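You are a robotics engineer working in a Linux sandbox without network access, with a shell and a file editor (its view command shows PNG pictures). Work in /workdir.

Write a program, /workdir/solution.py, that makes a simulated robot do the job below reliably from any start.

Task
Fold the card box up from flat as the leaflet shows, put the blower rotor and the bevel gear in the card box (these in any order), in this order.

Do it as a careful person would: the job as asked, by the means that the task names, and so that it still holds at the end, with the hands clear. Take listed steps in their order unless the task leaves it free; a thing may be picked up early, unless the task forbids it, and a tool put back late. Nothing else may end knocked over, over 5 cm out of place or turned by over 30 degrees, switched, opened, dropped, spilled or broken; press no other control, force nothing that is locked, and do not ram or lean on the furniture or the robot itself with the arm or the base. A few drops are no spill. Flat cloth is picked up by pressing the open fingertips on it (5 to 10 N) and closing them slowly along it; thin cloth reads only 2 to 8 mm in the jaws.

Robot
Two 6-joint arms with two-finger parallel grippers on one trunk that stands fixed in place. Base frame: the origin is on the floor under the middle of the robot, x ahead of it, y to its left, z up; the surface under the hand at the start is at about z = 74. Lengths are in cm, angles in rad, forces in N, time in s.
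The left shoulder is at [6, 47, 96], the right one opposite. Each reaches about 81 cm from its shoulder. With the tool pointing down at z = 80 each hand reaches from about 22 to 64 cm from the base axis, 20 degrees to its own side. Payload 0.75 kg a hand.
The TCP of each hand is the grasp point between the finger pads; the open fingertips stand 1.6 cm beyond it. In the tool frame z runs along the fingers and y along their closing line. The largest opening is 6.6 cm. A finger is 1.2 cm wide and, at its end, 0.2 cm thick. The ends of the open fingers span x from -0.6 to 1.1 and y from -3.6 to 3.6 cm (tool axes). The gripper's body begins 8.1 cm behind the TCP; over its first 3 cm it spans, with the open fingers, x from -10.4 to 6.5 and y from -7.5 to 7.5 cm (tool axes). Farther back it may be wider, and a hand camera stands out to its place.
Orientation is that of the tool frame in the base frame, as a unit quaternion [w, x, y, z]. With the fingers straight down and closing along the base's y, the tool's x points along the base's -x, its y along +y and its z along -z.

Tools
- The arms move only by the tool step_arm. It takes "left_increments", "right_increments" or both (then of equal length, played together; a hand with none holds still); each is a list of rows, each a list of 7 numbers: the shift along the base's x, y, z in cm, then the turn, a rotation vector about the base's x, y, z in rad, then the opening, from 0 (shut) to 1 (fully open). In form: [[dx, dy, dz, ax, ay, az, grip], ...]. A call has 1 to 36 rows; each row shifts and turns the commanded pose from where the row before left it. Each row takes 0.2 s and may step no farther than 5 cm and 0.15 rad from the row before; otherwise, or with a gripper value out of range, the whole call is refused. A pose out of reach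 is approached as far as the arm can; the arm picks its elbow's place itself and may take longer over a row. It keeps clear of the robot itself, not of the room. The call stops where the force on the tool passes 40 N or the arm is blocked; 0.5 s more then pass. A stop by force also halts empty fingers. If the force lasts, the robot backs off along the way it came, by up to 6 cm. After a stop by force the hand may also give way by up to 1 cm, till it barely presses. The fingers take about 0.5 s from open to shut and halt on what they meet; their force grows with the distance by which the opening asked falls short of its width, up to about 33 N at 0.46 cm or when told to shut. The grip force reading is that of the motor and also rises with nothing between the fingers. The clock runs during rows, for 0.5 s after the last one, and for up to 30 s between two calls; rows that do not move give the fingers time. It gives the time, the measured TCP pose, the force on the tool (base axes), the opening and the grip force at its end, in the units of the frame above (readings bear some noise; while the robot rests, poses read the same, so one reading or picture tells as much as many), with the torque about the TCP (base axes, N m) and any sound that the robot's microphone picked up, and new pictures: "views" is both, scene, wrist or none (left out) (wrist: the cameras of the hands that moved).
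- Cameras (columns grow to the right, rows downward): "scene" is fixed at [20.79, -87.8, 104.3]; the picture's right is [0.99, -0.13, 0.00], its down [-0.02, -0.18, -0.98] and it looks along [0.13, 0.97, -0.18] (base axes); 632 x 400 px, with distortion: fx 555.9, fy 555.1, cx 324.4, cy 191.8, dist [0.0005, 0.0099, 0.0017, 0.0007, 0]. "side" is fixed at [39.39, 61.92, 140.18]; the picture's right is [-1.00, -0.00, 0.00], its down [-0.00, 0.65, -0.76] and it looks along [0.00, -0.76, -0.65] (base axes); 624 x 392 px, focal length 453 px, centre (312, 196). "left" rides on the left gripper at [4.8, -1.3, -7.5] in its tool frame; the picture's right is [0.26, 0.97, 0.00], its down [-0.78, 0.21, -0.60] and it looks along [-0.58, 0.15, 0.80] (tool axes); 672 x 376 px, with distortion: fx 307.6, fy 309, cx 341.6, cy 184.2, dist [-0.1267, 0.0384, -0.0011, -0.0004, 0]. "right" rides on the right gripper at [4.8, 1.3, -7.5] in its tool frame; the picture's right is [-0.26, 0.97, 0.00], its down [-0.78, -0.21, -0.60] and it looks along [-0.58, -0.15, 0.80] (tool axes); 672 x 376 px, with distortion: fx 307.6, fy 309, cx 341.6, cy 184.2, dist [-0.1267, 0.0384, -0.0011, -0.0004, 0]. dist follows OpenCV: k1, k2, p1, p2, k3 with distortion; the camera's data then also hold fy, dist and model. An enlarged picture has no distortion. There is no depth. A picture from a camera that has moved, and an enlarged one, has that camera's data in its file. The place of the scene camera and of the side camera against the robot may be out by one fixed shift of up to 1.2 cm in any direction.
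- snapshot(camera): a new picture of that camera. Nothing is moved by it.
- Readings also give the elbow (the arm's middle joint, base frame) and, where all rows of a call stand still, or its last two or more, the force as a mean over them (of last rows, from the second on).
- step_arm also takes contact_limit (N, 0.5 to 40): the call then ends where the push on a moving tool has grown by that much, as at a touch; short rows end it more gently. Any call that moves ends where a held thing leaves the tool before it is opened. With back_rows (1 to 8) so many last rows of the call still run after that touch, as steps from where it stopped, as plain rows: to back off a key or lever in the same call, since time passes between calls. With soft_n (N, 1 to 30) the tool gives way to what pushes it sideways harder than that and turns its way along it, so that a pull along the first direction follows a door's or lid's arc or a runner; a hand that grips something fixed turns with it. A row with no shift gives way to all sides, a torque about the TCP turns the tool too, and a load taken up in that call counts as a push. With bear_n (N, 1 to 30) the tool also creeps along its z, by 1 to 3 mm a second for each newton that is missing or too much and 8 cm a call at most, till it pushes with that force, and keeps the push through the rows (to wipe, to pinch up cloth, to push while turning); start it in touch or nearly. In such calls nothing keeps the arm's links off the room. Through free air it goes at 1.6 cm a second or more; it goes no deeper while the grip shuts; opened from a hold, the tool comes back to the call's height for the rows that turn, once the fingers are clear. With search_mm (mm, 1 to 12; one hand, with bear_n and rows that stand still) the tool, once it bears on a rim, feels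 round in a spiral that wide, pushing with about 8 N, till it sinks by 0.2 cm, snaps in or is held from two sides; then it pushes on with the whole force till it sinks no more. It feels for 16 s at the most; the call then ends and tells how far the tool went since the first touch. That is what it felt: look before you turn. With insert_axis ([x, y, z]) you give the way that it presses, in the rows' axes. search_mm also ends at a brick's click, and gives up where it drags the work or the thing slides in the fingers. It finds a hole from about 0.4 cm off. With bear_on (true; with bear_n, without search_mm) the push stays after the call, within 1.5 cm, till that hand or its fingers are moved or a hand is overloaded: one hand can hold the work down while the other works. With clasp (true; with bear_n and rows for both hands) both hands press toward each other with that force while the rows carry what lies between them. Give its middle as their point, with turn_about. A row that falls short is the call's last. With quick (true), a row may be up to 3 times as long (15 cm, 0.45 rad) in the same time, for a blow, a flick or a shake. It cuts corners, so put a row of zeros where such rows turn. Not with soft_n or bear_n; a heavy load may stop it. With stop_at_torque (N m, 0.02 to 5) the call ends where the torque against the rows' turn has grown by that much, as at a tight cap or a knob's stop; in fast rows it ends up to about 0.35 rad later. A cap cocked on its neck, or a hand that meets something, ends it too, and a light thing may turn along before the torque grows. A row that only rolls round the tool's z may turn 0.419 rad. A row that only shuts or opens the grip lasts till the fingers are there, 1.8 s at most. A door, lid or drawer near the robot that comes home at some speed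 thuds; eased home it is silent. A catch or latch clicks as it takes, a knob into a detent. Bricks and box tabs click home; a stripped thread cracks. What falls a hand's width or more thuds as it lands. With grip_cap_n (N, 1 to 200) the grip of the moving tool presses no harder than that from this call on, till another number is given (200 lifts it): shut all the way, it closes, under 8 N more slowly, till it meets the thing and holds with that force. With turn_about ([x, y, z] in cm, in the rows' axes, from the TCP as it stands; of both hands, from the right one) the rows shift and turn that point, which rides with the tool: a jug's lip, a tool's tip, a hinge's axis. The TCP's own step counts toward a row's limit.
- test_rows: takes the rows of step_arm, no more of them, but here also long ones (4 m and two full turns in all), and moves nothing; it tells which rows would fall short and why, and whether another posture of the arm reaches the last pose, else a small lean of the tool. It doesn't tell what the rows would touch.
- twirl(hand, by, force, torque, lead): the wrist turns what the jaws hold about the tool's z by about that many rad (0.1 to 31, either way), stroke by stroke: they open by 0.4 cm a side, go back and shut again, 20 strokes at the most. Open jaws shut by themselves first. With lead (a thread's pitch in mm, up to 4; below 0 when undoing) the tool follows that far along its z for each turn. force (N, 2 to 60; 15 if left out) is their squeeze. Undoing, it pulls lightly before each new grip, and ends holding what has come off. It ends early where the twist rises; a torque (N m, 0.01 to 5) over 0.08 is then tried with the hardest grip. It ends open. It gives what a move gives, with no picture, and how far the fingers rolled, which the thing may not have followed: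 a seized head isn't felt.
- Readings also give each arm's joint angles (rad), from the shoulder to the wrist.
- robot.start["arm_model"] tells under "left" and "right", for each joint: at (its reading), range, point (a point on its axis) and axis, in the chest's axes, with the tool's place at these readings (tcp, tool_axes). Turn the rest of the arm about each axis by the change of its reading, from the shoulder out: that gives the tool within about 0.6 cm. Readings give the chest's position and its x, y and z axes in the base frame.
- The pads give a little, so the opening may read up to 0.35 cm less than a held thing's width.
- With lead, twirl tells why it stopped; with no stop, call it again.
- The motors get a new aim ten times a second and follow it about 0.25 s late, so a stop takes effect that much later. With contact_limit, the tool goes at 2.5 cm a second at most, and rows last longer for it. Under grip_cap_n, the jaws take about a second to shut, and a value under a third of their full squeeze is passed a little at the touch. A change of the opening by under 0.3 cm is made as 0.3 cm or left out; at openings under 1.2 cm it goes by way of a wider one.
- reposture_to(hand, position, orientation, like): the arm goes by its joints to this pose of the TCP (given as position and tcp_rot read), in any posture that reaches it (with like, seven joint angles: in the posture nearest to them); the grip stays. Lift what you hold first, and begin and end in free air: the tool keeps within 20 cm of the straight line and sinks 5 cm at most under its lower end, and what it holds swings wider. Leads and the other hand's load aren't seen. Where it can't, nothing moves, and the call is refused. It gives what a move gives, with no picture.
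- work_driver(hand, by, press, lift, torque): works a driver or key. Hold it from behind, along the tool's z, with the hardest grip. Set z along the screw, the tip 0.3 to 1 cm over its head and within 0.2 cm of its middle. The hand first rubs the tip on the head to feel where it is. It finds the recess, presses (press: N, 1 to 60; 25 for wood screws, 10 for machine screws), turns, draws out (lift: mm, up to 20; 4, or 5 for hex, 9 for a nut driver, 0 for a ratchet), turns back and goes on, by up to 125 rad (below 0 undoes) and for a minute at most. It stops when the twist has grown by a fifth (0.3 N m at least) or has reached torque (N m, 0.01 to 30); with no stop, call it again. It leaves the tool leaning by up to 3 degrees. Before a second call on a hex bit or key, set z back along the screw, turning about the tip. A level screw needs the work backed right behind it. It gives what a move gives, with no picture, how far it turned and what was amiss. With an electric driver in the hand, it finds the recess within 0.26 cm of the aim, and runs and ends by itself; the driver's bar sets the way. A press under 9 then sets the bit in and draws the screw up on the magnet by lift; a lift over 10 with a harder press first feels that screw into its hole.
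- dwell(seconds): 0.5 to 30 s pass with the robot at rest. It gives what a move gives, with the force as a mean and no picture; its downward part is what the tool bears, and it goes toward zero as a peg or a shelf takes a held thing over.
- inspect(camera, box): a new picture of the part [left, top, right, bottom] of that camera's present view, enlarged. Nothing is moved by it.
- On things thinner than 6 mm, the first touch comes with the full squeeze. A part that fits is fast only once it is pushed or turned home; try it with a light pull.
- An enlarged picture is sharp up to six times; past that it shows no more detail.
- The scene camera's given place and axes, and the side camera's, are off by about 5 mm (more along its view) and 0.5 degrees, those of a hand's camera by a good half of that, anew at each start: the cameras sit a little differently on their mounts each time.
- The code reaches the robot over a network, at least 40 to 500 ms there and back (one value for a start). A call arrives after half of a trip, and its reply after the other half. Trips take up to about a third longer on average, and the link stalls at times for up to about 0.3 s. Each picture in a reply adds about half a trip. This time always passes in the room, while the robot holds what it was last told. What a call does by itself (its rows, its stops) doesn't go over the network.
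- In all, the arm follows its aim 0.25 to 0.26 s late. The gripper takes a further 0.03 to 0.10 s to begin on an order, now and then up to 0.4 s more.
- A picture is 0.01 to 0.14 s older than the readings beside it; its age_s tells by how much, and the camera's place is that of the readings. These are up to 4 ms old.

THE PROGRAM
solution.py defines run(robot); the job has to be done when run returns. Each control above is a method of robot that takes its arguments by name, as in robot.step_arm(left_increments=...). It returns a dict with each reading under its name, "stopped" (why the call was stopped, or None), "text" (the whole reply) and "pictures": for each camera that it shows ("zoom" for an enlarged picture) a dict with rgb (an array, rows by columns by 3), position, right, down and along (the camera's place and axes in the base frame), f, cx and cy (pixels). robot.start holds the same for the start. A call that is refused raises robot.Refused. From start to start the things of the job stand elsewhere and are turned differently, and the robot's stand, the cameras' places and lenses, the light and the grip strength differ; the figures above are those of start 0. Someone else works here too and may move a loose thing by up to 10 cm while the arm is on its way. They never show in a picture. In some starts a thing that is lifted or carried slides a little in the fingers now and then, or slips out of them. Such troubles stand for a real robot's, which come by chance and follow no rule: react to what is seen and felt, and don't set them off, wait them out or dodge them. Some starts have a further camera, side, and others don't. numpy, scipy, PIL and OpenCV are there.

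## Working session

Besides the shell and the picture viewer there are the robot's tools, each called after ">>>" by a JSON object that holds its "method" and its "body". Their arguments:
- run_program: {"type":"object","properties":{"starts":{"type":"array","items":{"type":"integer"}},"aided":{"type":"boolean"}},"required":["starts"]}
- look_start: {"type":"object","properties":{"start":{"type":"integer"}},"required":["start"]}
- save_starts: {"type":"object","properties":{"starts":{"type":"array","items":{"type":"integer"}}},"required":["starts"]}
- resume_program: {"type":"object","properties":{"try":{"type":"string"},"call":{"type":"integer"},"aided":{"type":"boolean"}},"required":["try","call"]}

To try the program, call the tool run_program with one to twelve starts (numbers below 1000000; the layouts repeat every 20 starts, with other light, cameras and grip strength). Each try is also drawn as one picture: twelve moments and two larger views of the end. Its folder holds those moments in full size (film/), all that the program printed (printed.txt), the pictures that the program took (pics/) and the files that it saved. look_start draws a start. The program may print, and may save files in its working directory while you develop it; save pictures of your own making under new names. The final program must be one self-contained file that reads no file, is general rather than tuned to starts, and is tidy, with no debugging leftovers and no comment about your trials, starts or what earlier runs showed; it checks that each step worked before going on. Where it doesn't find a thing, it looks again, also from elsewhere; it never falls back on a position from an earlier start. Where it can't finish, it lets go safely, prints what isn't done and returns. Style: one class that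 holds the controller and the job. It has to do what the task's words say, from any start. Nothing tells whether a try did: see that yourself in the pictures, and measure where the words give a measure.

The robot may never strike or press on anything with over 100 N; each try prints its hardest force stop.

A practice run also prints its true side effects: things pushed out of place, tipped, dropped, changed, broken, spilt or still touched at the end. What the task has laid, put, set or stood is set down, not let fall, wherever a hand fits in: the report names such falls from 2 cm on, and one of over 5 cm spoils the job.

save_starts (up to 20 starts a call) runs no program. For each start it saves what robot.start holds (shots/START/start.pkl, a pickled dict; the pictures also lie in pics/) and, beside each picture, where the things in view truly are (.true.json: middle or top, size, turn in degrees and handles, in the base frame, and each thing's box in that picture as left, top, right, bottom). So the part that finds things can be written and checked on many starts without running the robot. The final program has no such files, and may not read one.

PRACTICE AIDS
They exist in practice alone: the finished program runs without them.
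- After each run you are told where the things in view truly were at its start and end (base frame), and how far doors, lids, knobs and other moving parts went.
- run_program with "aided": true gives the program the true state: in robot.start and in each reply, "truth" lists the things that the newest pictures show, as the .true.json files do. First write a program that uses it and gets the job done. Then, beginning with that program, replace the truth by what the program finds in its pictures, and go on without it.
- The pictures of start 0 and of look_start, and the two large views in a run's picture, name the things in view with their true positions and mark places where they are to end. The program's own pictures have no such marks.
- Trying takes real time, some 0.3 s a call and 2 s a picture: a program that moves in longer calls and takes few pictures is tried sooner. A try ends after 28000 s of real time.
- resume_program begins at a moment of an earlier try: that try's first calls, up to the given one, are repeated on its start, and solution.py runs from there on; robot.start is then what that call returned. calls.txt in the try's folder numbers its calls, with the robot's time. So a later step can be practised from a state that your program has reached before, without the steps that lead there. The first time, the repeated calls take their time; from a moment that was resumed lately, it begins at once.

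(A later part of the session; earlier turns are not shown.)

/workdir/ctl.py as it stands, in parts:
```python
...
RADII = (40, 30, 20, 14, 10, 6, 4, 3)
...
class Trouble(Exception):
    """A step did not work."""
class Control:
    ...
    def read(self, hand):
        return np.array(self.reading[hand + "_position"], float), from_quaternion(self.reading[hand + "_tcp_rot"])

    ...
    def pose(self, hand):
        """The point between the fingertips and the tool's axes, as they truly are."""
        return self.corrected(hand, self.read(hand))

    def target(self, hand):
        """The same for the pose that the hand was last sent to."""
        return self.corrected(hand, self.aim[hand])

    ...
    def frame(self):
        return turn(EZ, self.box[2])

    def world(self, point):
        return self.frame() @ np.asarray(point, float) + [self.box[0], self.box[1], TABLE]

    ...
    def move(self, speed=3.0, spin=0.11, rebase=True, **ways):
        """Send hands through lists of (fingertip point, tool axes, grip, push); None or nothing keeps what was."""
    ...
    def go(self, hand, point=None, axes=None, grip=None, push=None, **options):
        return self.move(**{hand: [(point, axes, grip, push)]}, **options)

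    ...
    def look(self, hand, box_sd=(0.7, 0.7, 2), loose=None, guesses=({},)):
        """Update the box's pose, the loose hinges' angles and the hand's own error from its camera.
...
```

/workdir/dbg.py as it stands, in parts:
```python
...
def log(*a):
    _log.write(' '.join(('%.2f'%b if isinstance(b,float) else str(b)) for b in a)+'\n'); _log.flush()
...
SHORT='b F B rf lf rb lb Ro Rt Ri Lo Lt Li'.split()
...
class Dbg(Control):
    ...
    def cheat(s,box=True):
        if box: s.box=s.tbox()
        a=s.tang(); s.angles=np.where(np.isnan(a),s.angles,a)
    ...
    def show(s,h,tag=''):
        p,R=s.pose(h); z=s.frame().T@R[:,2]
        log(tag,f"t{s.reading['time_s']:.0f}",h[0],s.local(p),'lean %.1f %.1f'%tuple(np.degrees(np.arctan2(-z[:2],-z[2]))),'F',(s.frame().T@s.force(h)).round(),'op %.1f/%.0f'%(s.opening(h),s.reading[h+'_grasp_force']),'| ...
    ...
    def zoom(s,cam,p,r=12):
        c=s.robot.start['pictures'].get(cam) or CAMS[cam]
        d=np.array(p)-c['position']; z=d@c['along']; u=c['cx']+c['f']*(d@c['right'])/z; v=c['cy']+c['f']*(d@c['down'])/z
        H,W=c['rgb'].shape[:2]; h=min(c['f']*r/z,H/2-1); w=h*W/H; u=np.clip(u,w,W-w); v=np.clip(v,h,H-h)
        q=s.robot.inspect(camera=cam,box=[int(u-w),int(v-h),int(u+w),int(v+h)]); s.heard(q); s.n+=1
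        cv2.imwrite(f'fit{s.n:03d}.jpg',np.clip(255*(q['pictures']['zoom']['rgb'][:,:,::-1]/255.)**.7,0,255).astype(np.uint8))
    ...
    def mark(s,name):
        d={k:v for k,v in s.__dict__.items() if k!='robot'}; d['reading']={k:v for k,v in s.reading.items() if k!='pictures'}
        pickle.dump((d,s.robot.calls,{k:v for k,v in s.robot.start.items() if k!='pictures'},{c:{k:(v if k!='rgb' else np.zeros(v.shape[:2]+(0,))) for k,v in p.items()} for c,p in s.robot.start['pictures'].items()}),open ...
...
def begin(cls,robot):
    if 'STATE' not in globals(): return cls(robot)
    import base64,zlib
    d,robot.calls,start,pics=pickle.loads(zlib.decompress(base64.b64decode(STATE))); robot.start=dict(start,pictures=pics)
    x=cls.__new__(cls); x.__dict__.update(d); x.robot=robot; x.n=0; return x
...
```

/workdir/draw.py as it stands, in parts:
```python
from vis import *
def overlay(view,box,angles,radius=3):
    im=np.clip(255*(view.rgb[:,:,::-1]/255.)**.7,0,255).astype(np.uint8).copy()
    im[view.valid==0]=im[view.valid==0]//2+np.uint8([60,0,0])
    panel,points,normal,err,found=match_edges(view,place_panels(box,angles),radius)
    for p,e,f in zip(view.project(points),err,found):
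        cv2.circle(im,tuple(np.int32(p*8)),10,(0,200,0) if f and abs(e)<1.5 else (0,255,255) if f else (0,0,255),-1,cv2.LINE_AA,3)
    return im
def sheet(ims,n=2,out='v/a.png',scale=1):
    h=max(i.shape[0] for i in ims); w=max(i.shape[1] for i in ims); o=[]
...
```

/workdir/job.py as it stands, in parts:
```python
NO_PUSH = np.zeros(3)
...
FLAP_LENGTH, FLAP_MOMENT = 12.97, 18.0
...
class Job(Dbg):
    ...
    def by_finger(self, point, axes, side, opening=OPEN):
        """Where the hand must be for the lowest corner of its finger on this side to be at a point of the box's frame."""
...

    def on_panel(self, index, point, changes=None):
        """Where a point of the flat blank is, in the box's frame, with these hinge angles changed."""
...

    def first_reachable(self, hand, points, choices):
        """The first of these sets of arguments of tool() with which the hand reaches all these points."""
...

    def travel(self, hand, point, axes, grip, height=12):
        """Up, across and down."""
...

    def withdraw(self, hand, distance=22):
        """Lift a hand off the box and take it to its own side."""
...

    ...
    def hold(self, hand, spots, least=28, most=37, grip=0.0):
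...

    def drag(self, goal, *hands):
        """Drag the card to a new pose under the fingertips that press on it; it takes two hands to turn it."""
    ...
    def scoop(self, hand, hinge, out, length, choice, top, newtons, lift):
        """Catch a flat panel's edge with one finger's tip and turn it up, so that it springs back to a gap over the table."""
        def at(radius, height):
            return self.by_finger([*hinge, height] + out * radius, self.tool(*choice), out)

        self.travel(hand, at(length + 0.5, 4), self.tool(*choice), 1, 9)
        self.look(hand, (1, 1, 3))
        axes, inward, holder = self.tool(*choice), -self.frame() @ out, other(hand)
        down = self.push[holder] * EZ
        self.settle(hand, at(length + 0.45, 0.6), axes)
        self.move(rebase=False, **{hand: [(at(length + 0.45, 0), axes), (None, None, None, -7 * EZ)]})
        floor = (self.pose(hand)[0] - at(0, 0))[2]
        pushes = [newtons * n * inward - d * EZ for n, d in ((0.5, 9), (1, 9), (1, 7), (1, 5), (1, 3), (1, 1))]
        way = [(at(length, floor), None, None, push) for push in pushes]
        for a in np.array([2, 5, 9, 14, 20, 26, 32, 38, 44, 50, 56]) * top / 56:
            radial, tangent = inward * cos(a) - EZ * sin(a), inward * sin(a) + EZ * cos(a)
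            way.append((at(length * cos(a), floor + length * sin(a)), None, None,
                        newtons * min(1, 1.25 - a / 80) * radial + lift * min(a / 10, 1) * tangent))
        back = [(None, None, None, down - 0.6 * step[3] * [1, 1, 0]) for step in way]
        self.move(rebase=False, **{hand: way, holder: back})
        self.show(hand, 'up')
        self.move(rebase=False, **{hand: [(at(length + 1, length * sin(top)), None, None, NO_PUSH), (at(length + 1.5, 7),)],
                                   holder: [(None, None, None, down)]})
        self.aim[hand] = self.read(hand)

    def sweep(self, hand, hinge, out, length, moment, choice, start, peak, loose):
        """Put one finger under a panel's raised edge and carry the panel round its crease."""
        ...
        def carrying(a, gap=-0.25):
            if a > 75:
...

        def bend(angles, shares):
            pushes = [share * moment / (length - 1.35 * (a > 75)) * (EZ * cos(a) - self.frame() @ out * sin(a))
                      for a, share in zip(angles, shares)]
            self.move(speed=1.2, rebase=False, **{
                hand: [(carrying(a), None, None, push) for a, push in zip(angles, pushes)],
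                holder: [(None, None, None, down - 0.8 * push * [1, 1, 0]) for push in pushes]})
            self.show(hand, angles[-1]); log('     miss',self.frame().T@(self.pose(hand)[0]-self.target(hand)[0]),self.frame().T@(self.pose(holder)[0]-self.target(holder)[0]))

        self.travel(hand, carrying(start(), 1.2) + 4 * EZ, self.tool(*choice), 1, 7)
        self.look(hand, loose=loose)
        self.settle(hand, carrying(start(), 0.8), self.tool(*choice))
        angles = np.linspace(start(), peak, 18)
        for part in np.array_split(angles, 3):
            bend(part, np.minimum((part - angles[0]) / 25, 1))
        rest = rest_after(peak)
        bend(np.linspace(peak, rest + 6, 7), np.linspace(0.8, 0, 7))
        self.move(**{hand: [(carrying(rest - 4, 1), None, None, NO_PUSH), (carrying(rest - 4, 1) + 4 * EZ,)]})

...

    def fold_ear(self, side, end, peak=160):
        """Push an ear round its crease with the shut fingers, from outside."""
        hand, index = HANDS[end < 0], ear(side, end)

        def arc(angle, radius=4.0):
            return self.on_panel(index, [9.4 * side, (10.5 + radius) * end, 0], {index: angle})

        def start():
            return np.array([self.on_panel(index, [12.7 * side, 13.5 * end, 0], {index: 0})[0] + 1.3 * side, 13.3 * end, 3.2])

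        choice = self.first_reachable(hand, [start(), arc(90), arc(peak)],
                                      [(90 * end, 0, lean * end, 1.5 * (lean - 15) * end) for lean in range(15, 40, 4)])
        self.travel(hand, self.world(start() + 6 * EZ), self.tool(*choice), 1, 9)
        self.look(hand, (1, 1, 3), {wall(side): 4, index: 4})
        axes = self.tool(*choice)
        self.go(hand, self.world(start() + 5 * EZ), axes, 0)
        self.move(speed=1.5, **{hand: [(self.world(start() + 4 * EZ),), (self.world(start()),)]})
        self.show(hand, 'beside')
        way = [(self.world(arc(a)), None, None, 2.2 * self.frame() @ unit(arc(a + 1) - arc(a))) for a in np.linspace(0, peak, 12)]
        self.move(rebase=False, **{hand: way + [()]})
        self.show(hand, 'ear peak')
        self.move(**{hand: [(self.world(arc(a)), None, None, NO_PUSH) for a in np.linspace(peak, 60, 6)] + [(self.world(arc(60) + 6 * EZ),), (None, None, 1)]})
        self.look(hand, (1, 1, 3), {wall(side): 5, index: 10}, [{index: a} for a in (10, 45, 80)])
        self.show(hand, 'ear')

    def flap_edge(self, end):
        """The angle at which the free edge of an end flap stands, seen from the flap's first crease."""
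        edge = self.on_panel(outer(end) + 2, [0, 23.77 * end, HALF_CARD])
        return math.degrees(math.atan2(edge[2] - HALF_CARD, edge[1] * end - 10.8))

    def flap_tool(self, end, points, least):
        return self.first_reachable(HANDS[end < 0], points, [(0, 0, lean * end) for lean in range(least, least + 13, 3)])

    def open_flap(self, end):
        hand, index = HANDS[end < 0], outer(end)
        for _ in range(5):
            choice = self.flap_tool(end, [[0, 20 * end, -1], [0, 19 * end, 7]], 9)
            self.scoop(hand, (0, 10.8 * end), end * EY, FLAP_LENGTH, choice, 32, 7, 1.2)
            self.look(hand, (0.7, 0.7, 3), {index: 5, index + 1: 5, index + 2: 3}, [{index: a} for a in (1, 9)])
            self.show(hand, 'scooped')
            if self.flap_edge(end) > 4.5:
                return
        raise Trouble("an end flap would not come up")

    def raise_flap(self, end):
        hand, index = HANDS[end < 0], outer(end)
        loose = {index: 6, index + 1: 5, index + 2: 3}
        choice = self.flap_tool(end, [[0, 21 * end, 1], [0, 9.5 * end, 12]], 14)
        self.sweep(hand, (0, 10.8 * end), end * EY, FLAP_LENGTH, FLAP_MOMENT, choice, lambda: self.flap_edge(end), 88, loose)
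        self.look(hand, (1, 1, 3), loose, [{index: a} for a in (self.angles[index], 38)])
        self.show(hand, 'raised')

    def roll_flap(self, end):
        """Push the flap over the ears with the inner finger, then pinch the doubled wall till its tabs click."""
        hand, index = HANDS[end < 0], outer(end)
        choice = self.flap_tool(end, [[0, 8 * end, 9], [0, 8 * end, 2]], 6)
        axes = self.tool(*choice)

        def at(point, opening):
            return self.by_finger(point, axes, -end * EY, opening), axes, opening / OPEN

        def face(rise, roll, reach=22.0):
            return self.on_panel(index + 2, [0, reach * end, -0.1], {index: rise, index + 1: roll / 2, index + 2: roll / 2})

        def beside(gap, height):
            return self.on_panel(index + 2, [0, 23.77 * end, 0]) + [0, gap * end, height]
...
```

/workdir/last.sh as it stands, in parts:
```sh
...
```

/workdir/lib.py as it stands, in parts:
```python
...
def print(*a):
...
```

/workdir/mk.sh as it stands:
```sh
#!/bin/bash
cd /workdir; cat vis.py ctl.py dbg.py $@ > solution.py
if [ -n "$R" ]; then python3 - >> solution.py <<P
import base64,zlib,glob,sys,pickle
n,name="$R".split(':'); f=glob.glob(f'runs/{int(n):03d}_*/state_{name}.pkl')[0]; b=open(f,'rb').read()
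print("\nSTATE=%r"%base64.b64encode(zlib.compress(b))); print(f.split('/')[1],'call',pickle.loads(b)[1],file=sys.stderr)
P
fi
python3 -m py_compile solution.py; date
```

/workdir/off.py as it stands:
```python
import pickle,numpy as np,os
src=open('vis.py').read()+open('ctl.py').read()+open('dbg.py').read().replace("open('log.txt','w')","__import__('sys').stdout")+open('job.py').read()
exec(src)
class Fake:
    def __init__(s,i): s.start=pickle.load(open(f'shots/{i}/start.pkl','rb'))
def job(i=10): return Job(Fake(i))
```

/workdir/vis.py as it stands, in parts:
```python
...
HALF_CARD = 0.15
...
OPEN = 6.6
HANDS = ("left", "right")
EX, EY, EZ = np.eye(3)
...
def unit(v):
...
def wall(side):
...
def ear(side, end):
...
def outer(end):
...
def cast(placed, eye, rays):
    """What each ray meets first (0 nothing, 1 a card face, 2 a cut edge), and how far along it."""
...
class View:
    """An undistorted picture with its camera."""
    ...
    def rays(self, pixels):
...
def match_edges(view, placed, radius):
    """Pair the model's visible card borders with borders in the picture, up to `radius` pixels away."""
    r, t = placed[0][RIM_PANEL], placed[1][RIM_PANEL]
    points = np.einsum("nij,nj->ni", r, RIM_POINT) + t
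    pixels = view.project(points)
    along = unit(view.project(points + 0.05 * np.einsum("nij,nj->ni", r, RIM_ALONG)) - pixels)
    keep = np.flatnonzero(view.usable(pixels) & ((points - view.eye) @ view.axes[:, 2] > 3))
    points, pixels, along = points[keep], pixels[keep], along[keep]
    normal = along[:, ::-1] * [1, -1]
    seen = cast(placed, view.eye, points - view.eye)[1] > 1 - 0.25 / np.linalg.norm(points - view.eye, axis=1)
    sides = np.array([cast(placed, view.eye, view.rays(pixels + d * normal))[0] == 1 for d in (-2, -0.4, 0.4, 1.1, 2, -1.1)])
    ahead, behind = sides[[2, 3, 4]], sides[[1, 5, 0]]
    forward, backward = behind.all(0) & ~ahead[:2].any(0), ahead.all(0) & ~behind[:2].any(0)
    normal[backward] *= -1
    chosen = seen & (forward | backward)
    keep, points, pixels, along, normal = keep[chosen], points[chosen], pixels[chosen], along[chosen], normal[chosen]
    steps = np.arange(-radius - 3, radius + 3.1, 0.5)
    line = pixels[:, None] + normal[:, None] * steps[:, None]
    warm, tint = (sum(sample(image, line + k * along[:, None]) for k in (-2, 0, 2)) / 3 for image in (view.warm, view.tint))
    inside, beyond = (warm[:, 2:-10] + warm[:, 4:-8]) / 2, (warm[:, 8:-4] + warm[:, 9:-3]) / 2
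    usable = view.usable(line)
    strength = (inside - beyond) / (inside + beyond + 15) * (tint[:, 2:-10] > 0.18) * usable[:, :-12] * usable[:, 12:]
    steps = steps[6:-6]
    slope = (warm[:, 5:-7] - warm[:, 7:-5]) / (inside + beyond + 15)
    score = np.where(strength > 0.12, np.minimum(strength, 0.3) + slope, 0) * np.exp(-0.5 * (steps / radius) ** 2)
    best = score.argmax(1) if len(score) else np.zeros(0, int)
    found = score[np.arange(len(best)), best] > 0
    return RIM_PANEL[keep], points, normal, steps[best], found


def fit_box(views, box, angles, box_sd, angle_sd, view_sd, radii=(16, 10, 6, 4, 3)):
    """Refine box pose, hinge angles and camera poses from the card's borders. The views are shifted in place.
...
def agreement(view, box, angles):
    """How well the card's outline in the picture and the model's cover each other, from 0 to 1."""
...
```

View /workdir/v/a.png

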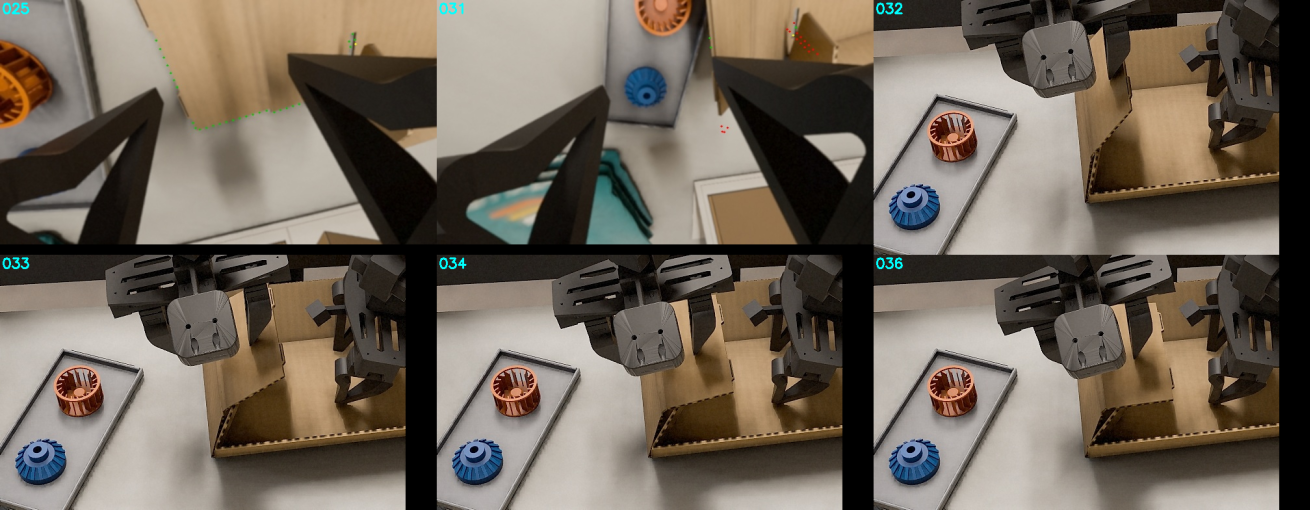

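```bash
cd /workdir; python3 - <<'E'
s=open('job.py').read()
a=s.index("    def fold_ear("); b=s.index("    def flap_edge(")
s=s[:a]+'''    def fold_ear(self, side, end, peak=135):
        """Push an ear round its crease with the shut fingers, low down and near its tip, so that its wall stays put."""
        hand, index = HANDS[end < 0], ear(side, end)

        def arc(angle):
            reach = np.interp(angle, (0, 70), (5.3, 4.6))
            return self.on_panel(index, [8.5 * side, (10.5 + reach) * end, 0], {index: angle, wall(side): 78})

        def start():
            return np.array([self.on_panel(index, [11.6 * side, 16 * end, 0], {index: 0})[0] + 1.3 * side, 15.6 * end, 2.3])

        def tool(angle):
            return self.tool(choice[0], side * np.interp(angle, (20, 110), (8, -12)), *choice[2:])

        choice = self.first_reachable(hand, [arc(90), arc(peak) + [1, -2 * end, 0]],
                                      [(90 * end, -12 * side, lean * end, 1.5 * (lean - 12) * end) for lean in range(12, 40, 4)])
        self.travel(hand, self.world([6 * side, 13 * end, 12]), tool(0), 1)
        self.look(hand, (1, 1, 3), {wall(side): 4, index: 4})
        self.go(hand, self.world(start() + 7 * EZ), tool(0), 0)
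        self.move(speed=2, **{hand: [(self.world(start()),)]})
        self.show(hand, 'beside')
        way = [(self.world(arc(a)), tool(a), None, 2 * self.frame() @ unit(arc(a + 1) - arc(a))) for a in np.linspace(0, peak, 12)]
        for k in range(0, 12, 3):
            self.move(rebase=False, **{hand: way[k:k + 3]})
            self.show(hand, 'ear')
        self.move(**{hand: [(self.world(arc(a)), tool(a), None, NO_PUSH) for a in np.linspace(peak - 15, 50, 5)]
                     + [(self.world(arc(50) + 9 * EZ),), (None, None, 1)]})
        self.look(hand, (1, 1, 3), {wall(side): 5, index: 10}, [{index: a} for a in (10, 45, 75)])
        self.show(hand, 'ear')

'''+s[b:]
a=s.index("    def flap_edge(")
s=s[:a]+'''    def flap_edge(self, end):
        """The free edge of an end flap, in the box's frame."""
        return self.on_panel(outer(end) + 2, [0, 23.77 * end, HALF_CARD])

    def flap_tool(self, end, points, least):
        return self.first_reachable(HANDS[end < 0], points, [(0, 0, lean * end) for lean in range(least, least + 13, 3)])

    def open_flap(self, end):
        hand, index = HANDS[end < 0], outer(end)
        for _ in range(5):
            choice = self.flap_tool(end, [[0, 20 * end, -1], [0, 19 * end, 7]], 9)
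            self.scoop(hand, (0, 10.8 * end), end * EY, FLAP_LENGTH, choice, 32, 7, 1.2)
            self.look(hand, (0.7, 0.7, 3), {index: 5, index + 1: 5, index + 2: 3}, [{index + 1: a} for a in (1, 9)])
            self.show(hand, 'scooped')
            if self.flap_edge(end)[2] > 1.0:
                return
        raise Trouble("an end flap would not come up")

    def crease_flap(self, end):
        hand, index = HANDS[end < 0], outer(end)
        loose = {index: 5, index + 1: 5, index + 2: 5}
        choice = self.flap_tool(end, [[0, 21 * end, 1], [0, 12 * end, 5]], 11)
        self.sweep(hand, (0, 17.45 * end), end * EY, 6.32, FLAP_MOMENT, choice,
                   lambda: math.degrees(math.asin(min(1, self.flap_edge(end)[2] / 6.32))), 125, loose)
        self.look(hand, (1, 1, 3), loose, [{index + 1: a, index + 2: a} for a in (5, 28)])
        self.show(hand, 'creased')

    def roll_flap(self, end):
        """Push the flap over the ears with the inner finger, then pinch the doubled wall till its tabs click."""
        hand, index = HANDS[end < 0], outer(end)
        choice = self.flap_tool(end, [[0, 7 * end, 7], [0, 7 * end, 2]], 5)
        axes = self.tool(*choice)

        def at(point, opening):
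            return self.by_finger(point, axes, -end * EY, opening), axes, opening / OPEN

        def face(rise, roll, reach=22.0):
            return self.on_panel(index + 2, [0, reach * end, -0.1], {index: rise, index + 1: roll / 2, index + 2: roll / 2})

        def way(states):
            steps = []
            for rise, roll in states:
                opening = np.clip(11.7 - face(rise, roll)[1] * end, 0, 5.5) * (rise > 20)
                steps.append((*at(face(rise, roll), opening), 3.5 * self.frame() @ unit(face(rise, roll + 1) - face(rise, roll))))
            return steps

        self.travel(hand, self.world([0, 15 * end, 13]), axes, 1)
        self.look(hand, (1, 1, 3), {index: 4, index + 1: 4, index + 2: 3})
        axes = self.tool(*choice)
        self.go(hand, *at(self.flap_edge(end) + [0, 1.5 * end, 3], 0))
        self.go(hand, *at(self.flap_edge(end) + [0, 1.5 * end, -1.6], 0))
        for states in (((5, 70), (10, 85), (20, 95)), ((30, 100), (45, 100)), ((60, 100), (70, 100)), ((80, 100), (88, 100)), ((88, 112), (88, 124)), ((88, 132), (88, 140))):
            self.move(speed=1.0, rebase=False, **{hand: way(states)}); self.show(hand, 'roll %s' % (states[-1],)); log('     miss',self.frame().T@(self.pose(hand)[0]-self.target(hand)[0]))
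            self.zoom('side', self.world([0, 10 * end, 4]), 12)
        self.mark('roll%d' % end)
        for width in (3.2, 2.2, 1.4):
            self.go(hand, self.world([0, (11.1 - width / 2) * end, 2.8]), axes, width / OPEN, NO_PUSH, rebase=False); self.show(hand, 'pinch')
        self.zoom('side', self.world([0, 10 * end, 4]), 12)
        self.go(hand, self.world([0, 10.45 * end, 2]), axes, 0, rebase=False, grip_cap_n=20); self.show(hand, 'shut')
        self.move(**{hand: [(None, None, 0.6), (), (self.world([0, 10.45 * end, 10]),), (None, None, 1)]}); self.show(hand, 'off')
        self.zoom('side', self.world([0, 10 * end, 4]), 12)
'''
s=s.replace('''        self.travel(hand, at(length + 0.5, 4), self.tool(*choice), 1, 9)
        self.look(hand, (1, 1, 3))
''','''        self.travel(hand, at(length - 1, 8), self.tool(*choice), 1, 9)
        self.look(hand, (1, 1, 3))
        self.go(hand, at(length + 0.45, 3), self.tool(*choice))
''')
s=s.replace("self.travel(hand, carrying(start(), 1.2) + 4 * EZ, self.tool(*choice), 1, 7)\n        self.look(hand, loose=loose)","self.travel(hand, carrying(start(), 0.8) + 7 * EZ, self.tool(*choice), 1, 7)\n        self.look(hand, loose=loose)\n        self.go(hand, carrying(start(), 0.8) + 3 * EZ, self.tool(*choice))")
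open('job.py','w').write(s)
E
cat > e26.py <<'E'
def run_(robot):
    x=begin(Job,robot); CY=17
    x.fold_ear(-1,1); x.fold_ear(1,1); x.mark('e1')
    x.withdraw('right'); x.hold('left',[(0,3)],16,22,grip=1)
    x.fold_ear(-1,-1); x.drag([32,CY,0],'left'); x.fold_ear(1,-1); x.mark('e2')
    x.open_flap(-1); x.crease_flap(-1); x.mark('f1')
    x.withdraw('right',32); x.drag([32,10,0],'left'); x.mark('f2')
    x.roll_flap(-1); x.mark('r1')
E
R=51:w-1 ./mk.sh job.py e26.py
```

```text
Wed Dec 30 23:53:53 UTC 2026051_start10 call 76
```

>>> {"method": "resume_program", "body": {"try": "051_start10", "call": 76, "aided": true}}

```text
start 10: the program ran to its end; ended at 170 s after 30 calls; force stops 0; side effects: om box is still touched; picture: runs/052_start10/film.png
truly, at the start (base frame, cm): card box middle [35.0, 14.2, 74.1], turned -90.0 degrees; blower rotor middle [31.6, -16.5, 75.7], turned -112.0 degrees; card box inside top [35.4, 14.2, 74.3], turned -90.0 degrees; bevel gear middle [39.0, -19.6, 75.6], turned -112.0 degrees; card box left back ear middle [44.8, 27.6, 74.1], turned to 0.0 degrees (shut 90.0, open 0.0); card box left outer wall middle [35.1, 28.2, 74.1], turned to 0.0 degrees (shut 90.0, open 0.0); card box left wall top middle [35.1, 31.7, 74.1], turned to 0.0 degrees (shut 90.0, open 0.0); card box back wall middle [44.9, 14.2, 74.1], turned to 0.0 degrees (shut 90.0, open 0.0); card box left inner wall middle [35.1, 35.1, 74.1], turned to 0.0 degrees (shut 90.0, open 0.0); card box right inner wall middle [35.0, -6.7, 74.1], turned to 0.0 degrees (shut 90.0, open 0.0); order tray middle [35.3, -18.0, 74.6], turned -112.0 degrees; card box right wall top middle [35.0, -3.3, 74.1], turned to 0.0 degrees (shut 90.0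, open 0.0); card box right outer wall middle [35.0, 0.2, 74.1], turned to 0.0 degrees (shut 90.0, open 0.0); card box left front ear middle [25.4, 27.7, 74.1], turned to 0.0 degrees (shut 90.0, open 0.0); card box right front ear middle [25.3, 0.7, 74.1], turned to 0.0 degrees (shut 90.0, open 0.0); card box right back ear middle [44.7, 0.7, 74.1], turned to 0.0 degrees (shut 90.0, open 0.0)
truly, at the end (base frame, cm): card box middle [39.3, 17.4, 74.1], turned -92.0 degrees; blower rotor middle [31.6, -16.5, 75.7], turned -112.0 degrees; card box inside top [39.7, 17.4, 74.3], turned -92.0 degrees; bevel gear middle [39.0, -19.6, 75.6], turned -112.0 degrees; card box front wall middle [31.5, 17.6, 77.1], turned to 67.7 degrees (shut 90.0, open 0.0); card box left front ear middle [34.5, 28.9, 78.0], turned to 72.9 degrees (shut 90.0, open 0.0); card box back wall middle [47.2, 17.2, 77.1], turned to 66.9 degrees (shut 90.0, open 0.0); card box left back ear middle [44.9, 28.8, 78.0], turned to 68.9 degrees (shut 90.0, open 0.0); card box right front ear middle [31.1, 4.1, 76.9], turned to -0.6 degrees (shut 90.0, open 0.0); card box left outer wall middle [39.7, 31.4, 74.2], turned to 0.0 degrees (shut 90.0, open 0.0); card box left wall top middle [39.8, 34.9, 74.2], turned to -0.0 degrees (shut 90.0, open 0.0); card box right outer wall middle [39.0, 3.4, 74.2], turned to 0.0 degrees (shut 90.0, open 0.0); card box right wall top middle [38.9, -0.1, 74.2], turned to 0.2 degrees (shut 90.0, open 0.0); card box right inner wall middle [38.8, -3.5, 74.2], turned to 0.0 degrees (shut 90.0, open 0.0); card box left inner wall middle [39.9, 38.3, 74.2], turned to -0.0 degrees (shut 90.0, open 0.0); card box right back ear middle [46.8, 3.7, 76.9], turned to -0.8 degrees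 (shut 90.0, open 0.0)
truly, parts that move: card box left back ear turns from 90 (shut) to 0 (open) degrees: 0 at the start, -7.9 to 136.5 on the way, 68.9 at the end; card box left outer wall turns from 90 (shut) to 0 (open) degrees: 0 at the start, 0 to 0.1 on the way, 0 at the end; card box left wall top turns from 90 (shut) to 0 (open) degrees: 0 at the start, -0.1 to 0 on the way, -0 at the end; card box back wall turns from 90 (shut) to 0 (open) degrees: 0 at the start, 0 to 139.6 on the way, 66.9 at the end; card box left inner wall turns from 90 (shut) to 0 (open) degrees: 0 at the start, 0 to 0 on the way, -0 at the end; card box right inner wall turns from 90 (shut) to 0 (open) degrees: 0 at the start, 0 to 0 on the way, 0 at the end; card box right wall top turns from 90 (shut) to 0 (open) degrees: 0 at the start, 0 to 0.2 on the way, 0.2 at the end; card box right outer wall turns from 90 (shut) to 0 (open) degrees: 0 at the start, 0 to 1.8 on the way, 0 at the end
```

```bash
cd /workdir; N=130 ./last.sh 3 0.6 | sed 's/lean/L/; s/ op / /'
```

```text
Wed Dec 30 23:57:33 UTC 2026
runs/052_start10
axes left (90, 12, 12, 0.0)
 look1 l 0.98/0.99/70 box [38.31 16.97 -1.63] d [0.   0.   0.04] w [-2.6 -0.2  3.4] F70 B70
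beside t131 l [-9.97 15.76  2.17] L -7.4 11.7 F [2. 0. 1.] 0.0/26 | F72 B72 rf-1 lf-1 rb-1 lb-1 box[38.5 16.7 -1. ] t0
ear t133 l [-4.74 14.99  2.45] L -8.1 12.4 F [-5.  2.  1.] 0.0/26 | F84 B72 rf-1 lf38 rb-1 lb-1 box[38.6 16.7 -2. ] t0
ear t134 l [-2.84 12.68  2.72] L 0.5 12.6 F [-5.  5.  2.] 0.0/26 | F85 B72 rf-1 lf72 rb-1 lb-1 box[38.6 16.7 -2. ] t0
ear t135 l [-2.54  9.54  2.98] L 9.2 12.7 F [-5.  3.  1.] 0.0/26 | F70 B72 rf-1 lf110 rb-1 lb-1 box[38.6 16.7 -2. ] t0
ear t137 l [-4.07  6.98  2.67] L 12.5 12.9 F [ 1. -0.  2.] 0.0/26 | F68 B72 rf-1 lf144 rb-1 lb-1 box[38.6 16.7 -2. ] t0
 look2 l 0.90/0.77/44 0.96/0.65/50 0.98/0.82/67 box [38.12 17.16 -2.23] d [ 0.    0.   -0.02] w [-1.8 -0.1  3.4] F67 B70 lf72
ear t140 l [-3.48 13.52 11.79] L -1.4 11.4 F [-1. -0. -2.] 6.6/0 | F68 B72 rf-1 lf73 rb-1 lb-1 box[38.6 16.7 -2. ] t0
axes left (90, -12, 12, 0.0)
 look3 l 0.99/0.88/102 box [38.4  17.13 -1.87] d [ 0.    0.   -0.14] w [-1.9 -0.2  3.4] F67 B69 lf72 lb-1
beside t146 l [10.04 15.29  2.45] L 8.2 12.0 F [1. 0. 2.] 0.0/26 | F68 B72 rf-1 lf73 rb-1 lb-1 box[38.6 16.7 -2. ] t0
ear t147 l [ 4.86 14.89  2.26] L 7.8 12.5 F [ 7. -1. -2.] 0.0/25 | F68 B84 rf-1 lf73 rb-1 lb38 box[38.6 16.7 -2. ] t0
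ear t149 l [ 2.94 12.5   2.79] L -0.8 12.4 F [ 5. -0. -2.] 0.0/26 | F68 B84 rf-1 lf73 rb-1 lb72 box[38.6 16.7 -2. ] t0
ear t150 l [2.67 9.77 2.92] L -9.9 12.5 F [ 6. -1. -3.] 0.0/26 | F68 B71 rf-1 lf73 rb-1 lb103 box[38.6 16.7 -2. ] t0
ear t152 l [4.02 7.17 2.77] L -12.8 12.7 F [-5.  2.  1.] 0.0/26 | F68 B67 rf-1 lf73 rb-1 lb136 box[38.6 16.7 -2. ] t0
 look4 l 0.97/0.80/75 0.97/0.72/87 0.96/0.63/80 box [38.19 17.12 -2.11] d [ 0.    0.   -0.07] w [-2.   0.   3.4] F67 B75 lf72 lb17
ear t155 l [ 3.6  13.82 11.56] L 1.4 12.1 F [ 0. -1. -4.] 6.6/0 | F68 B67 rf-1 lf73 rb-1 lb69 box[38.6 16.7 -2. ] t0
MARK e1 call 96
axes left (90, 0, 16, 0.0)
 look5 l 0.99/0.74/72 box [39.33 17.56 -1.58] d [ 0.    0.   -0.35] w [-1.6 -0.3  3.3] F67 B75 lf72 lb17
press t166 l [-0.56  3.27 -0.09] L 0.5 15.2 F [-2.  1. 21.] 6.6/0 | F68 B67 rf-1 lf73 rb-1 lb69 box[39.3 17.4 -2. ] t0
axes right (-90, 12, -24, -18.0)
 look6 r 0.98/0.91/74 box [38.51 18.08 -0.38] d [ 0.    0.   -0.21] w [-0.7  2.3 -2. ] F67 B75 rf-1 lf72 lb17
  # ['right hand out of reach, approached as far as the arm can: row 2 (row 2: joint 6 at its end (1 is at the shoulder); short by 2.2 cm and 0.017 rad)']
on.py", line 602, in run
    try: run_(Counted(robot))
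         ~~~~^^^^^^^^^^^^^^^^
  File "solution.py", line 908, in run_
    x.fold_ear(-1,-1); x.drag([32,CY,0],'left'); x.fold_ear(1,-1); x.mark('e2')
    ~~~~~~~~~~^^^^^^^
  File "solution.py", line 831, in fold_ear
    self.go(hand, self.world(start() + 7 * EZ), tool(0), 0)
    ~~~~~~~^^^^^^^^^^^^^^^^^^^^^^^^^^^^^^^^^^^^^^^^^^^^^^^^
  File "solution.py", line 496, in go
    return self.move(**{hand: [(point, axes, grip, push)]}, **options)
           ~~~~~~~~~^^^^^^^^^^^^^^^^^^^^^^^^^^^^^^^^^^^^^^^^^^^^^^^^^^
  File "solution.py", line 483, in move
    raise Trouble("a pose was out of reach")
<run_path>.Trouble: a pose was out of reach
```

```bash
cd /workdir; N=1 ./last.sh 2 0.8 2 4 5 6; python3 -c "
from off import *
x=job(10); print(x.robot.start['arm_model']['right']['range'])"
```

```text
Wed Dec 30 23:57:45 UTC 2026
runs/052_start10

[[-3.05433, 3.05433], [-1.81514, 1.22173], [0.0, 0.0], [0.03491, 3.10669], [-3.05433, 3.05433], [-1.8326, 2.19911], [-3.05433, 3.05433]]
```

View /workdir/v/a.png

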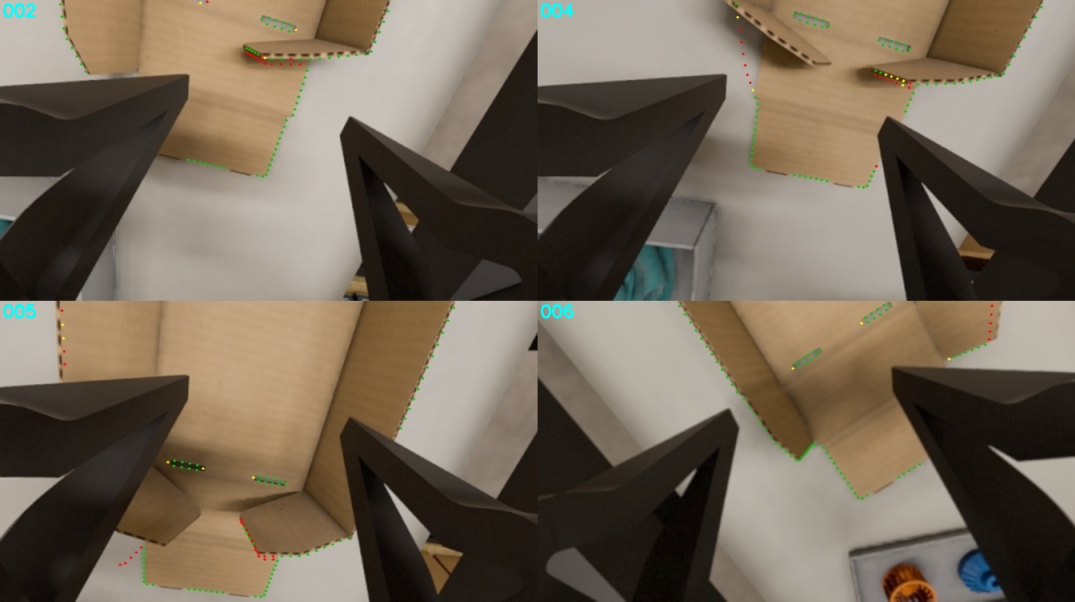

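```bash
cd /workdir; python3 - <<'E'
s=open('vis.py').read()
s=s.replace('''    chosen = seen & (forward | backward)
''','''    chosen = seen & (forward | backward)
    if radius > 6:
        chosen &= cast(placed, view.eye, view.rays(pixels + 0.5 * min(radius, 20) * normal))[0] == 0
''')
open('vis.py','w').write(s)
E
cat > t7.py <<'E'
from off import *
import glob,sys,time
from draw import sheet
def load(f):
    d=pickle.load(open(f,'rb')); v=View(dict(f=d['K'][0,0],fy=d['K'][1,1],cx=d['K'][0,2],cy=d['K'][1,2],rgb=d['rgb'],position=d['eye'],right=d['axes'][:,0],down=d['axes'][:,1],along=d['axes'][:,2]))
    v.valid,v.pivot,v.hand=d['valid'],d['pivot'],d['hand']; return v,d
if __name__=='__main__':
  ims=[]
  for f in sys.argv[1:]:
    r,n=f.split(':'); f=glob.glob(f'runs/{int(r):03d}_*/look{int(n):03d}.pkl')[0]
    v0,d=load(f); ta=np.nan_to_num(d['truth'][1]); j=np.argmax(d['angle_sd'])
    for a in (ta[j]+8,ta[j]-8,5,40):
        v=copy.copy(v0); an=np.where(d['angle_sd']>0,d['angles'],ta); an[j]=a; t=time.time()
        b,an,sp,sh,c=fit_box([v],d['box'],an,d['box_sd'],d['angle_sd'],[(0,0,.25,1,1,.5)],RADII)
        print(f[5:8],n,SHORT[j],'%.0f->%.0f true %.0f'%(a,an[j],ta[j]),'%.3f %.2f %d'%(agreement(v,b,an),sh,c),b-d['truth'][0],'%.2fs'%(time.time()-t))
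        if a==ta[j]+8: ims.append(overlay(v,b,an))
  sheet(ims,2,scale=.8)
E
python3 t7.py 52:2 52:4 51:22 51:24
```

```text
052 2 lf 81->76 true 73 0.982 0.67 56 [-0.35  0.38  0.11] 0.10s
052 2 lf 65->72 true 73 0.979 0.78 63 [-0.44  0.45 -0.06] 0.09s
052 2 lf 5->5 true 73 0.893 0.69 42 [-0.34  0.34  0.12] 0.09s
052 2 lf 40->42 true 73 0.948 0.64 46 [-0.3   0.36  0.25] 0.09s
052 4 lb 77->77 true 69 0.957 0.60 75 [-0.35  0.45 -0.14] 0.11s
052 4 lb 61->68 true 69 0.967 0.69 84 [-0.24  0.51  0.12] 0.10s
052 4 lb 5->5 true 69 0.932 0.73 72 [-0.39  0.47 -0.21] 0.10s
052 4 lb 40->38 true 69 0.976 0.72 73 [-0.38  0.46 -0.23] 0.10s
051 22 rf 99->95 true 91 0.979 0.55 42 [-0.57  0.49  0.82] 0.08s
051 22 rf 83->84 true 91 0.976 0.54 47 [-0.75  0.37  1.42] 0.08s
051 22 rf 5->5 true 91 0.823 0.44 26 [-1.07  0.28  2.17] 0.08s
051 22 rf 40->40 true 91 0.885 0.41 28 [-1.    0.3   2.01] 0.08s
051 24 rb 87->89 true 79 0.979 0.50 72 [-0.02  0.45  0.27] 0.11s
051 24 rb 71->69 true 79 0.987 0.54 75 [-0.01  0.44  0.25] 0.10s
051 24 rb 5->5 true 79 0.926 0.58 64 [0.01 0.43 0.21] 0.10s
051 24 rb 40->38 true 79 0.969 0.59 70 [-0.04  0.46  0.31] 0.11s
```

```bash
cd /workdir; python3 - <<'E'
s=open('job.py').read()
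a=s.index("    def fold_ear("); b=s.index("    def flap_edge(")
s=s[:a]+'''    def view_end(self, end, loose, guesses=({},)):
        """Look at one end of the box from above its middle."""
        hand, spot = HANDS[end < 0], [0, 8 * end, 17]
        choice = self.first_reachable(hand, [spot, [0, 6 * end, 17]], [(90 * end, 0, lean * end) for lean in range(12, 40, 4)])
        self.travel(hand, self.world(spot), self.tool(*choice), 1)
        self.look(hand, (1, 1, 3), loose, guesses)

    def fold_ear(self, side, end, peak=135):
        """Push an ear round its crease with the shut fingers, low down and near its tip, so that its wall stays put."""
        hand, index = HANDS[end < 0], ear(side, end)

        def arc(angle):
            reach = np.interp(angle, (0, 70), (5.3, 4.6))
            return self.on_panel(index, [8.5 * side, (10.5 + reach) * end, 0], {index: angle, wall(side): 78})

        def tool(angle):
            return self.tool(choice[0], side * np.interp(angle, (20, 110), (8, -12)), *choice[2:])

        start = np.array([self.on_panel(index, [11.6 * side, 16 * end, 0], {index: 0})[0] + 1.3 * side, 15.6 * end, 2.3])
        choice = self.first_reachable(hand, [arc(90), arc(peak) + [1, -1.5 * end, 0]],
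                                      [((102 - lean) * end, -12 * side, lean * end, (lean - 12) * end) for lean in range(12, 40, 4)])
        self.travel(hand, self.world(start + 7 * EZ), tool(0), 0)
        self.move(speed=2, **{hand: [(self.world(start),)]})
        self.show(hand, 'beside')
        way = [(self.world(arc(a)), tool(a), None, 2 * self.frame() @ unit(arc(a + 1) - arc(a))) for a in np.linspace(0, peak, 12)]
        self.move(rebase=False, **{hand: way})
        self.show(hand, 'ear')
        self.move(**{hand: [(self.world(arc(a)), tool(a), None, NO_PUSH) for a in np.linspace(peak - 15, 50, 5)]})
        self.view_end(end, {wall(side): 4, index: 8}, [{index: a} for a in (3, 40, 70)])
        self.show(hand, 'ear')

'''+s[b:]
open('job.py','w').write(s)
E
cat > e26.py <<'E'
def run_(robot):
    x=begin(Job,robot); CY=17; x.cheat()
    x.withdraw('right'); x.hold('left',[(0,3)],16,22,grip=1); x.view_end(-1,{1:3,2:3})
    x.fold_ear(-1,-1); x.drag([32,CY,0],'left'); x.view_end(-1,{1:3,2:3}); x.fold_ear(1,-1); x.mark('e2')
    x.open_flap(-1); x.crease_flap(-1); x.mark('f1')
    x.withdraw('right',32); x.drag([32,10,0],'left'); x.mark('f2')
    x.roll_flap(-1); x.mark('r1')
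E
R=52:e1 ./mk.sh job.py e26.py
```

```text
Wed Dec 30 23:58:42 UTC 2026052_start10 call 96
```

>>> {"method": "resume_program", "body": {"try": "052_start10", "call": 96, "aided": true}}

```text
start 10: the program ran to its end; ended at 266 s after 67 calls; force stops 0; side effects: om box is still touched; picture: runs/053_start10/film.png
truly, at the start (base frame, cm): card box middle [35.0, 14.2, 74.1], turned -90.0 degrees; blower rotor middle [31.6, -16.5, 75.7], turned -112.0 degrees; card box inside top [35.4, 14.2, 74.3], turned -90.0 degrees; bevel gear middle [39.0, -19.6, 75.6], turned -112.0 degrees; card box left back ear middle [44.8, 27.6, 74.1], turned to 0.0 degrees (shut 90.0, open 0.0); card box left outer wall middle [35.1, 28.2, 74.1], turned to 0.0 degrees (shut 90.0, open 0.0); card box left wall top middle [35.1, 31.7, 74.1], turned to 0.0 degrees (shut 90.0, open 0.0); card box back wall middle [44.9, 14.2, 74.1], turned to 0.0 degrees (shut 90.0, open 0.0); card box left inner wall middle [35.1, 35.1, 74.1], turned to 0.0 degrees (shut 90.0, open 0.0); card box right inner wall middle [35.0, -6.7, 74.1], turned to 0.0 degrees (shut 90.0, open 0.0); order tray middle [35.3, -18.0, 74.6], turned -112.0 degrees; card box right wall top middle [35.0, -3.3, 74.1], turned to 0.0 degrees (shut 90.0, open 0.0); card box right outer wall middle [35.0, 0.2, 74.1], turned to 0.0 degrees (shut 90.0, open 0.0); card box left front ear middle [25.4, 27.7, 74.1], turned to 0.0 degrees (shut 90.0, open 0.0); card box right front ear middle [25.3, 0.7, 74.1], turned to 0.0 degrees (shut 90.0, open 0.0); card box right back ear middle [44.7, 0.7, 74.1], turned to 0.0 degrees (shut 90.0, open 0.0)
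truly, at the end (base frame, cm): card box middle [32.1, 23.1, 74.1], turned -92.0 degrees; blower rotor middle [31.6, -16.5, 75.7], turned -112.0 degrees; card box inside top [32.5, 23.1, 74.3], turned -92.0 degrees; bevel gear middle [39.0, -19.6, 75.6], turned -112.0 degrees; card box front wall middle [24.0, 23.4, 77.0], turned to 63.8 degrees (shut 90.0, open 0.0); card box right inner wall middle [31.4, 2.2, 74.8], turned to -0.2 degrees (shut 90.0, open 0.0); card box back wall middle [40.0, 22.9, 77.1], turned to 66.6 degrees (shut 90.0, open 0.0); card box right wall top middle [31.5, 5.7, 74.6], turned to -0.6 degrees (shut 90.0, open 0.0); card box right front ear middle [26.3, 12.0, 78.1], turned to 73.7 degrees (shut 90.0, open 0.0); card box right back ear middle [37.0, 11.5, 78.0], turned to 70.3 degrees (shut 90.0, open 0.0); card box right outer wall middle [31.6, 9.1, 74.4], turned to 3.9 degrees (shut 90.0, open 0.0); card box left front ear middle [27.0, 34.7, 78.1], turned to 72.1 degrees (shut 90.0, open 0.0); card box left back ear middle [37.7, 34.6, 78.0], turned to 68.1 degrees (shut 90.0, open 0.0); card box left outer wall middle [32.5, 37.1, 74.2], turned to 0.0 degrees (shut 90.0, open 0.0); order tray middle [35.3, -18.0, 74.6], turned -112.0 degrees; card box left wall top middle [32.6, 40.6, 74.2], turned to 0.0 degrees (shut 90.0, open 0.0)
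truly, parts that move: card box left back ear turns from 90 (shut) to 0 (open) degrees: 0 at the start, -0.8 to 136.5 on the way, 68.1 at the end; card box left outer wall turns from 90 (shut) to 0 (open) degrees: 0 at the start, 0 to 0.2 on the way, 0 at the end; card box left wall top turns from 90 (shut) to 0 (open) degrees: 0 at the start, 0 to 0 on the way, 0 at the end; card box back wall turns from 90 (shut) to 0 (open) degrees: 0 at the start, 0 to 84.3 on the way, 66.6 at the end; card box left inner wall turns from 90 (shut) to 0 (open) degrees: 0 at the start, 0 to 0 on the way, -0 at the end; card box right inner wall turns from 90 (shut) to 0 (open) degrees: 0 at the start, -0.7 to 0.6 on the way, -0.2 at the end; card box right wall top turns from 90 (shut) to 0 (open) degrees: 0 at the start, -0.8 to 0.5 on the way, -0.6 at the end; card box right outer wall turns from 90 (shut) to 0 (open) degrees: 0 at the start, 0 to 6.8 on the way, 3.9 at the end
```

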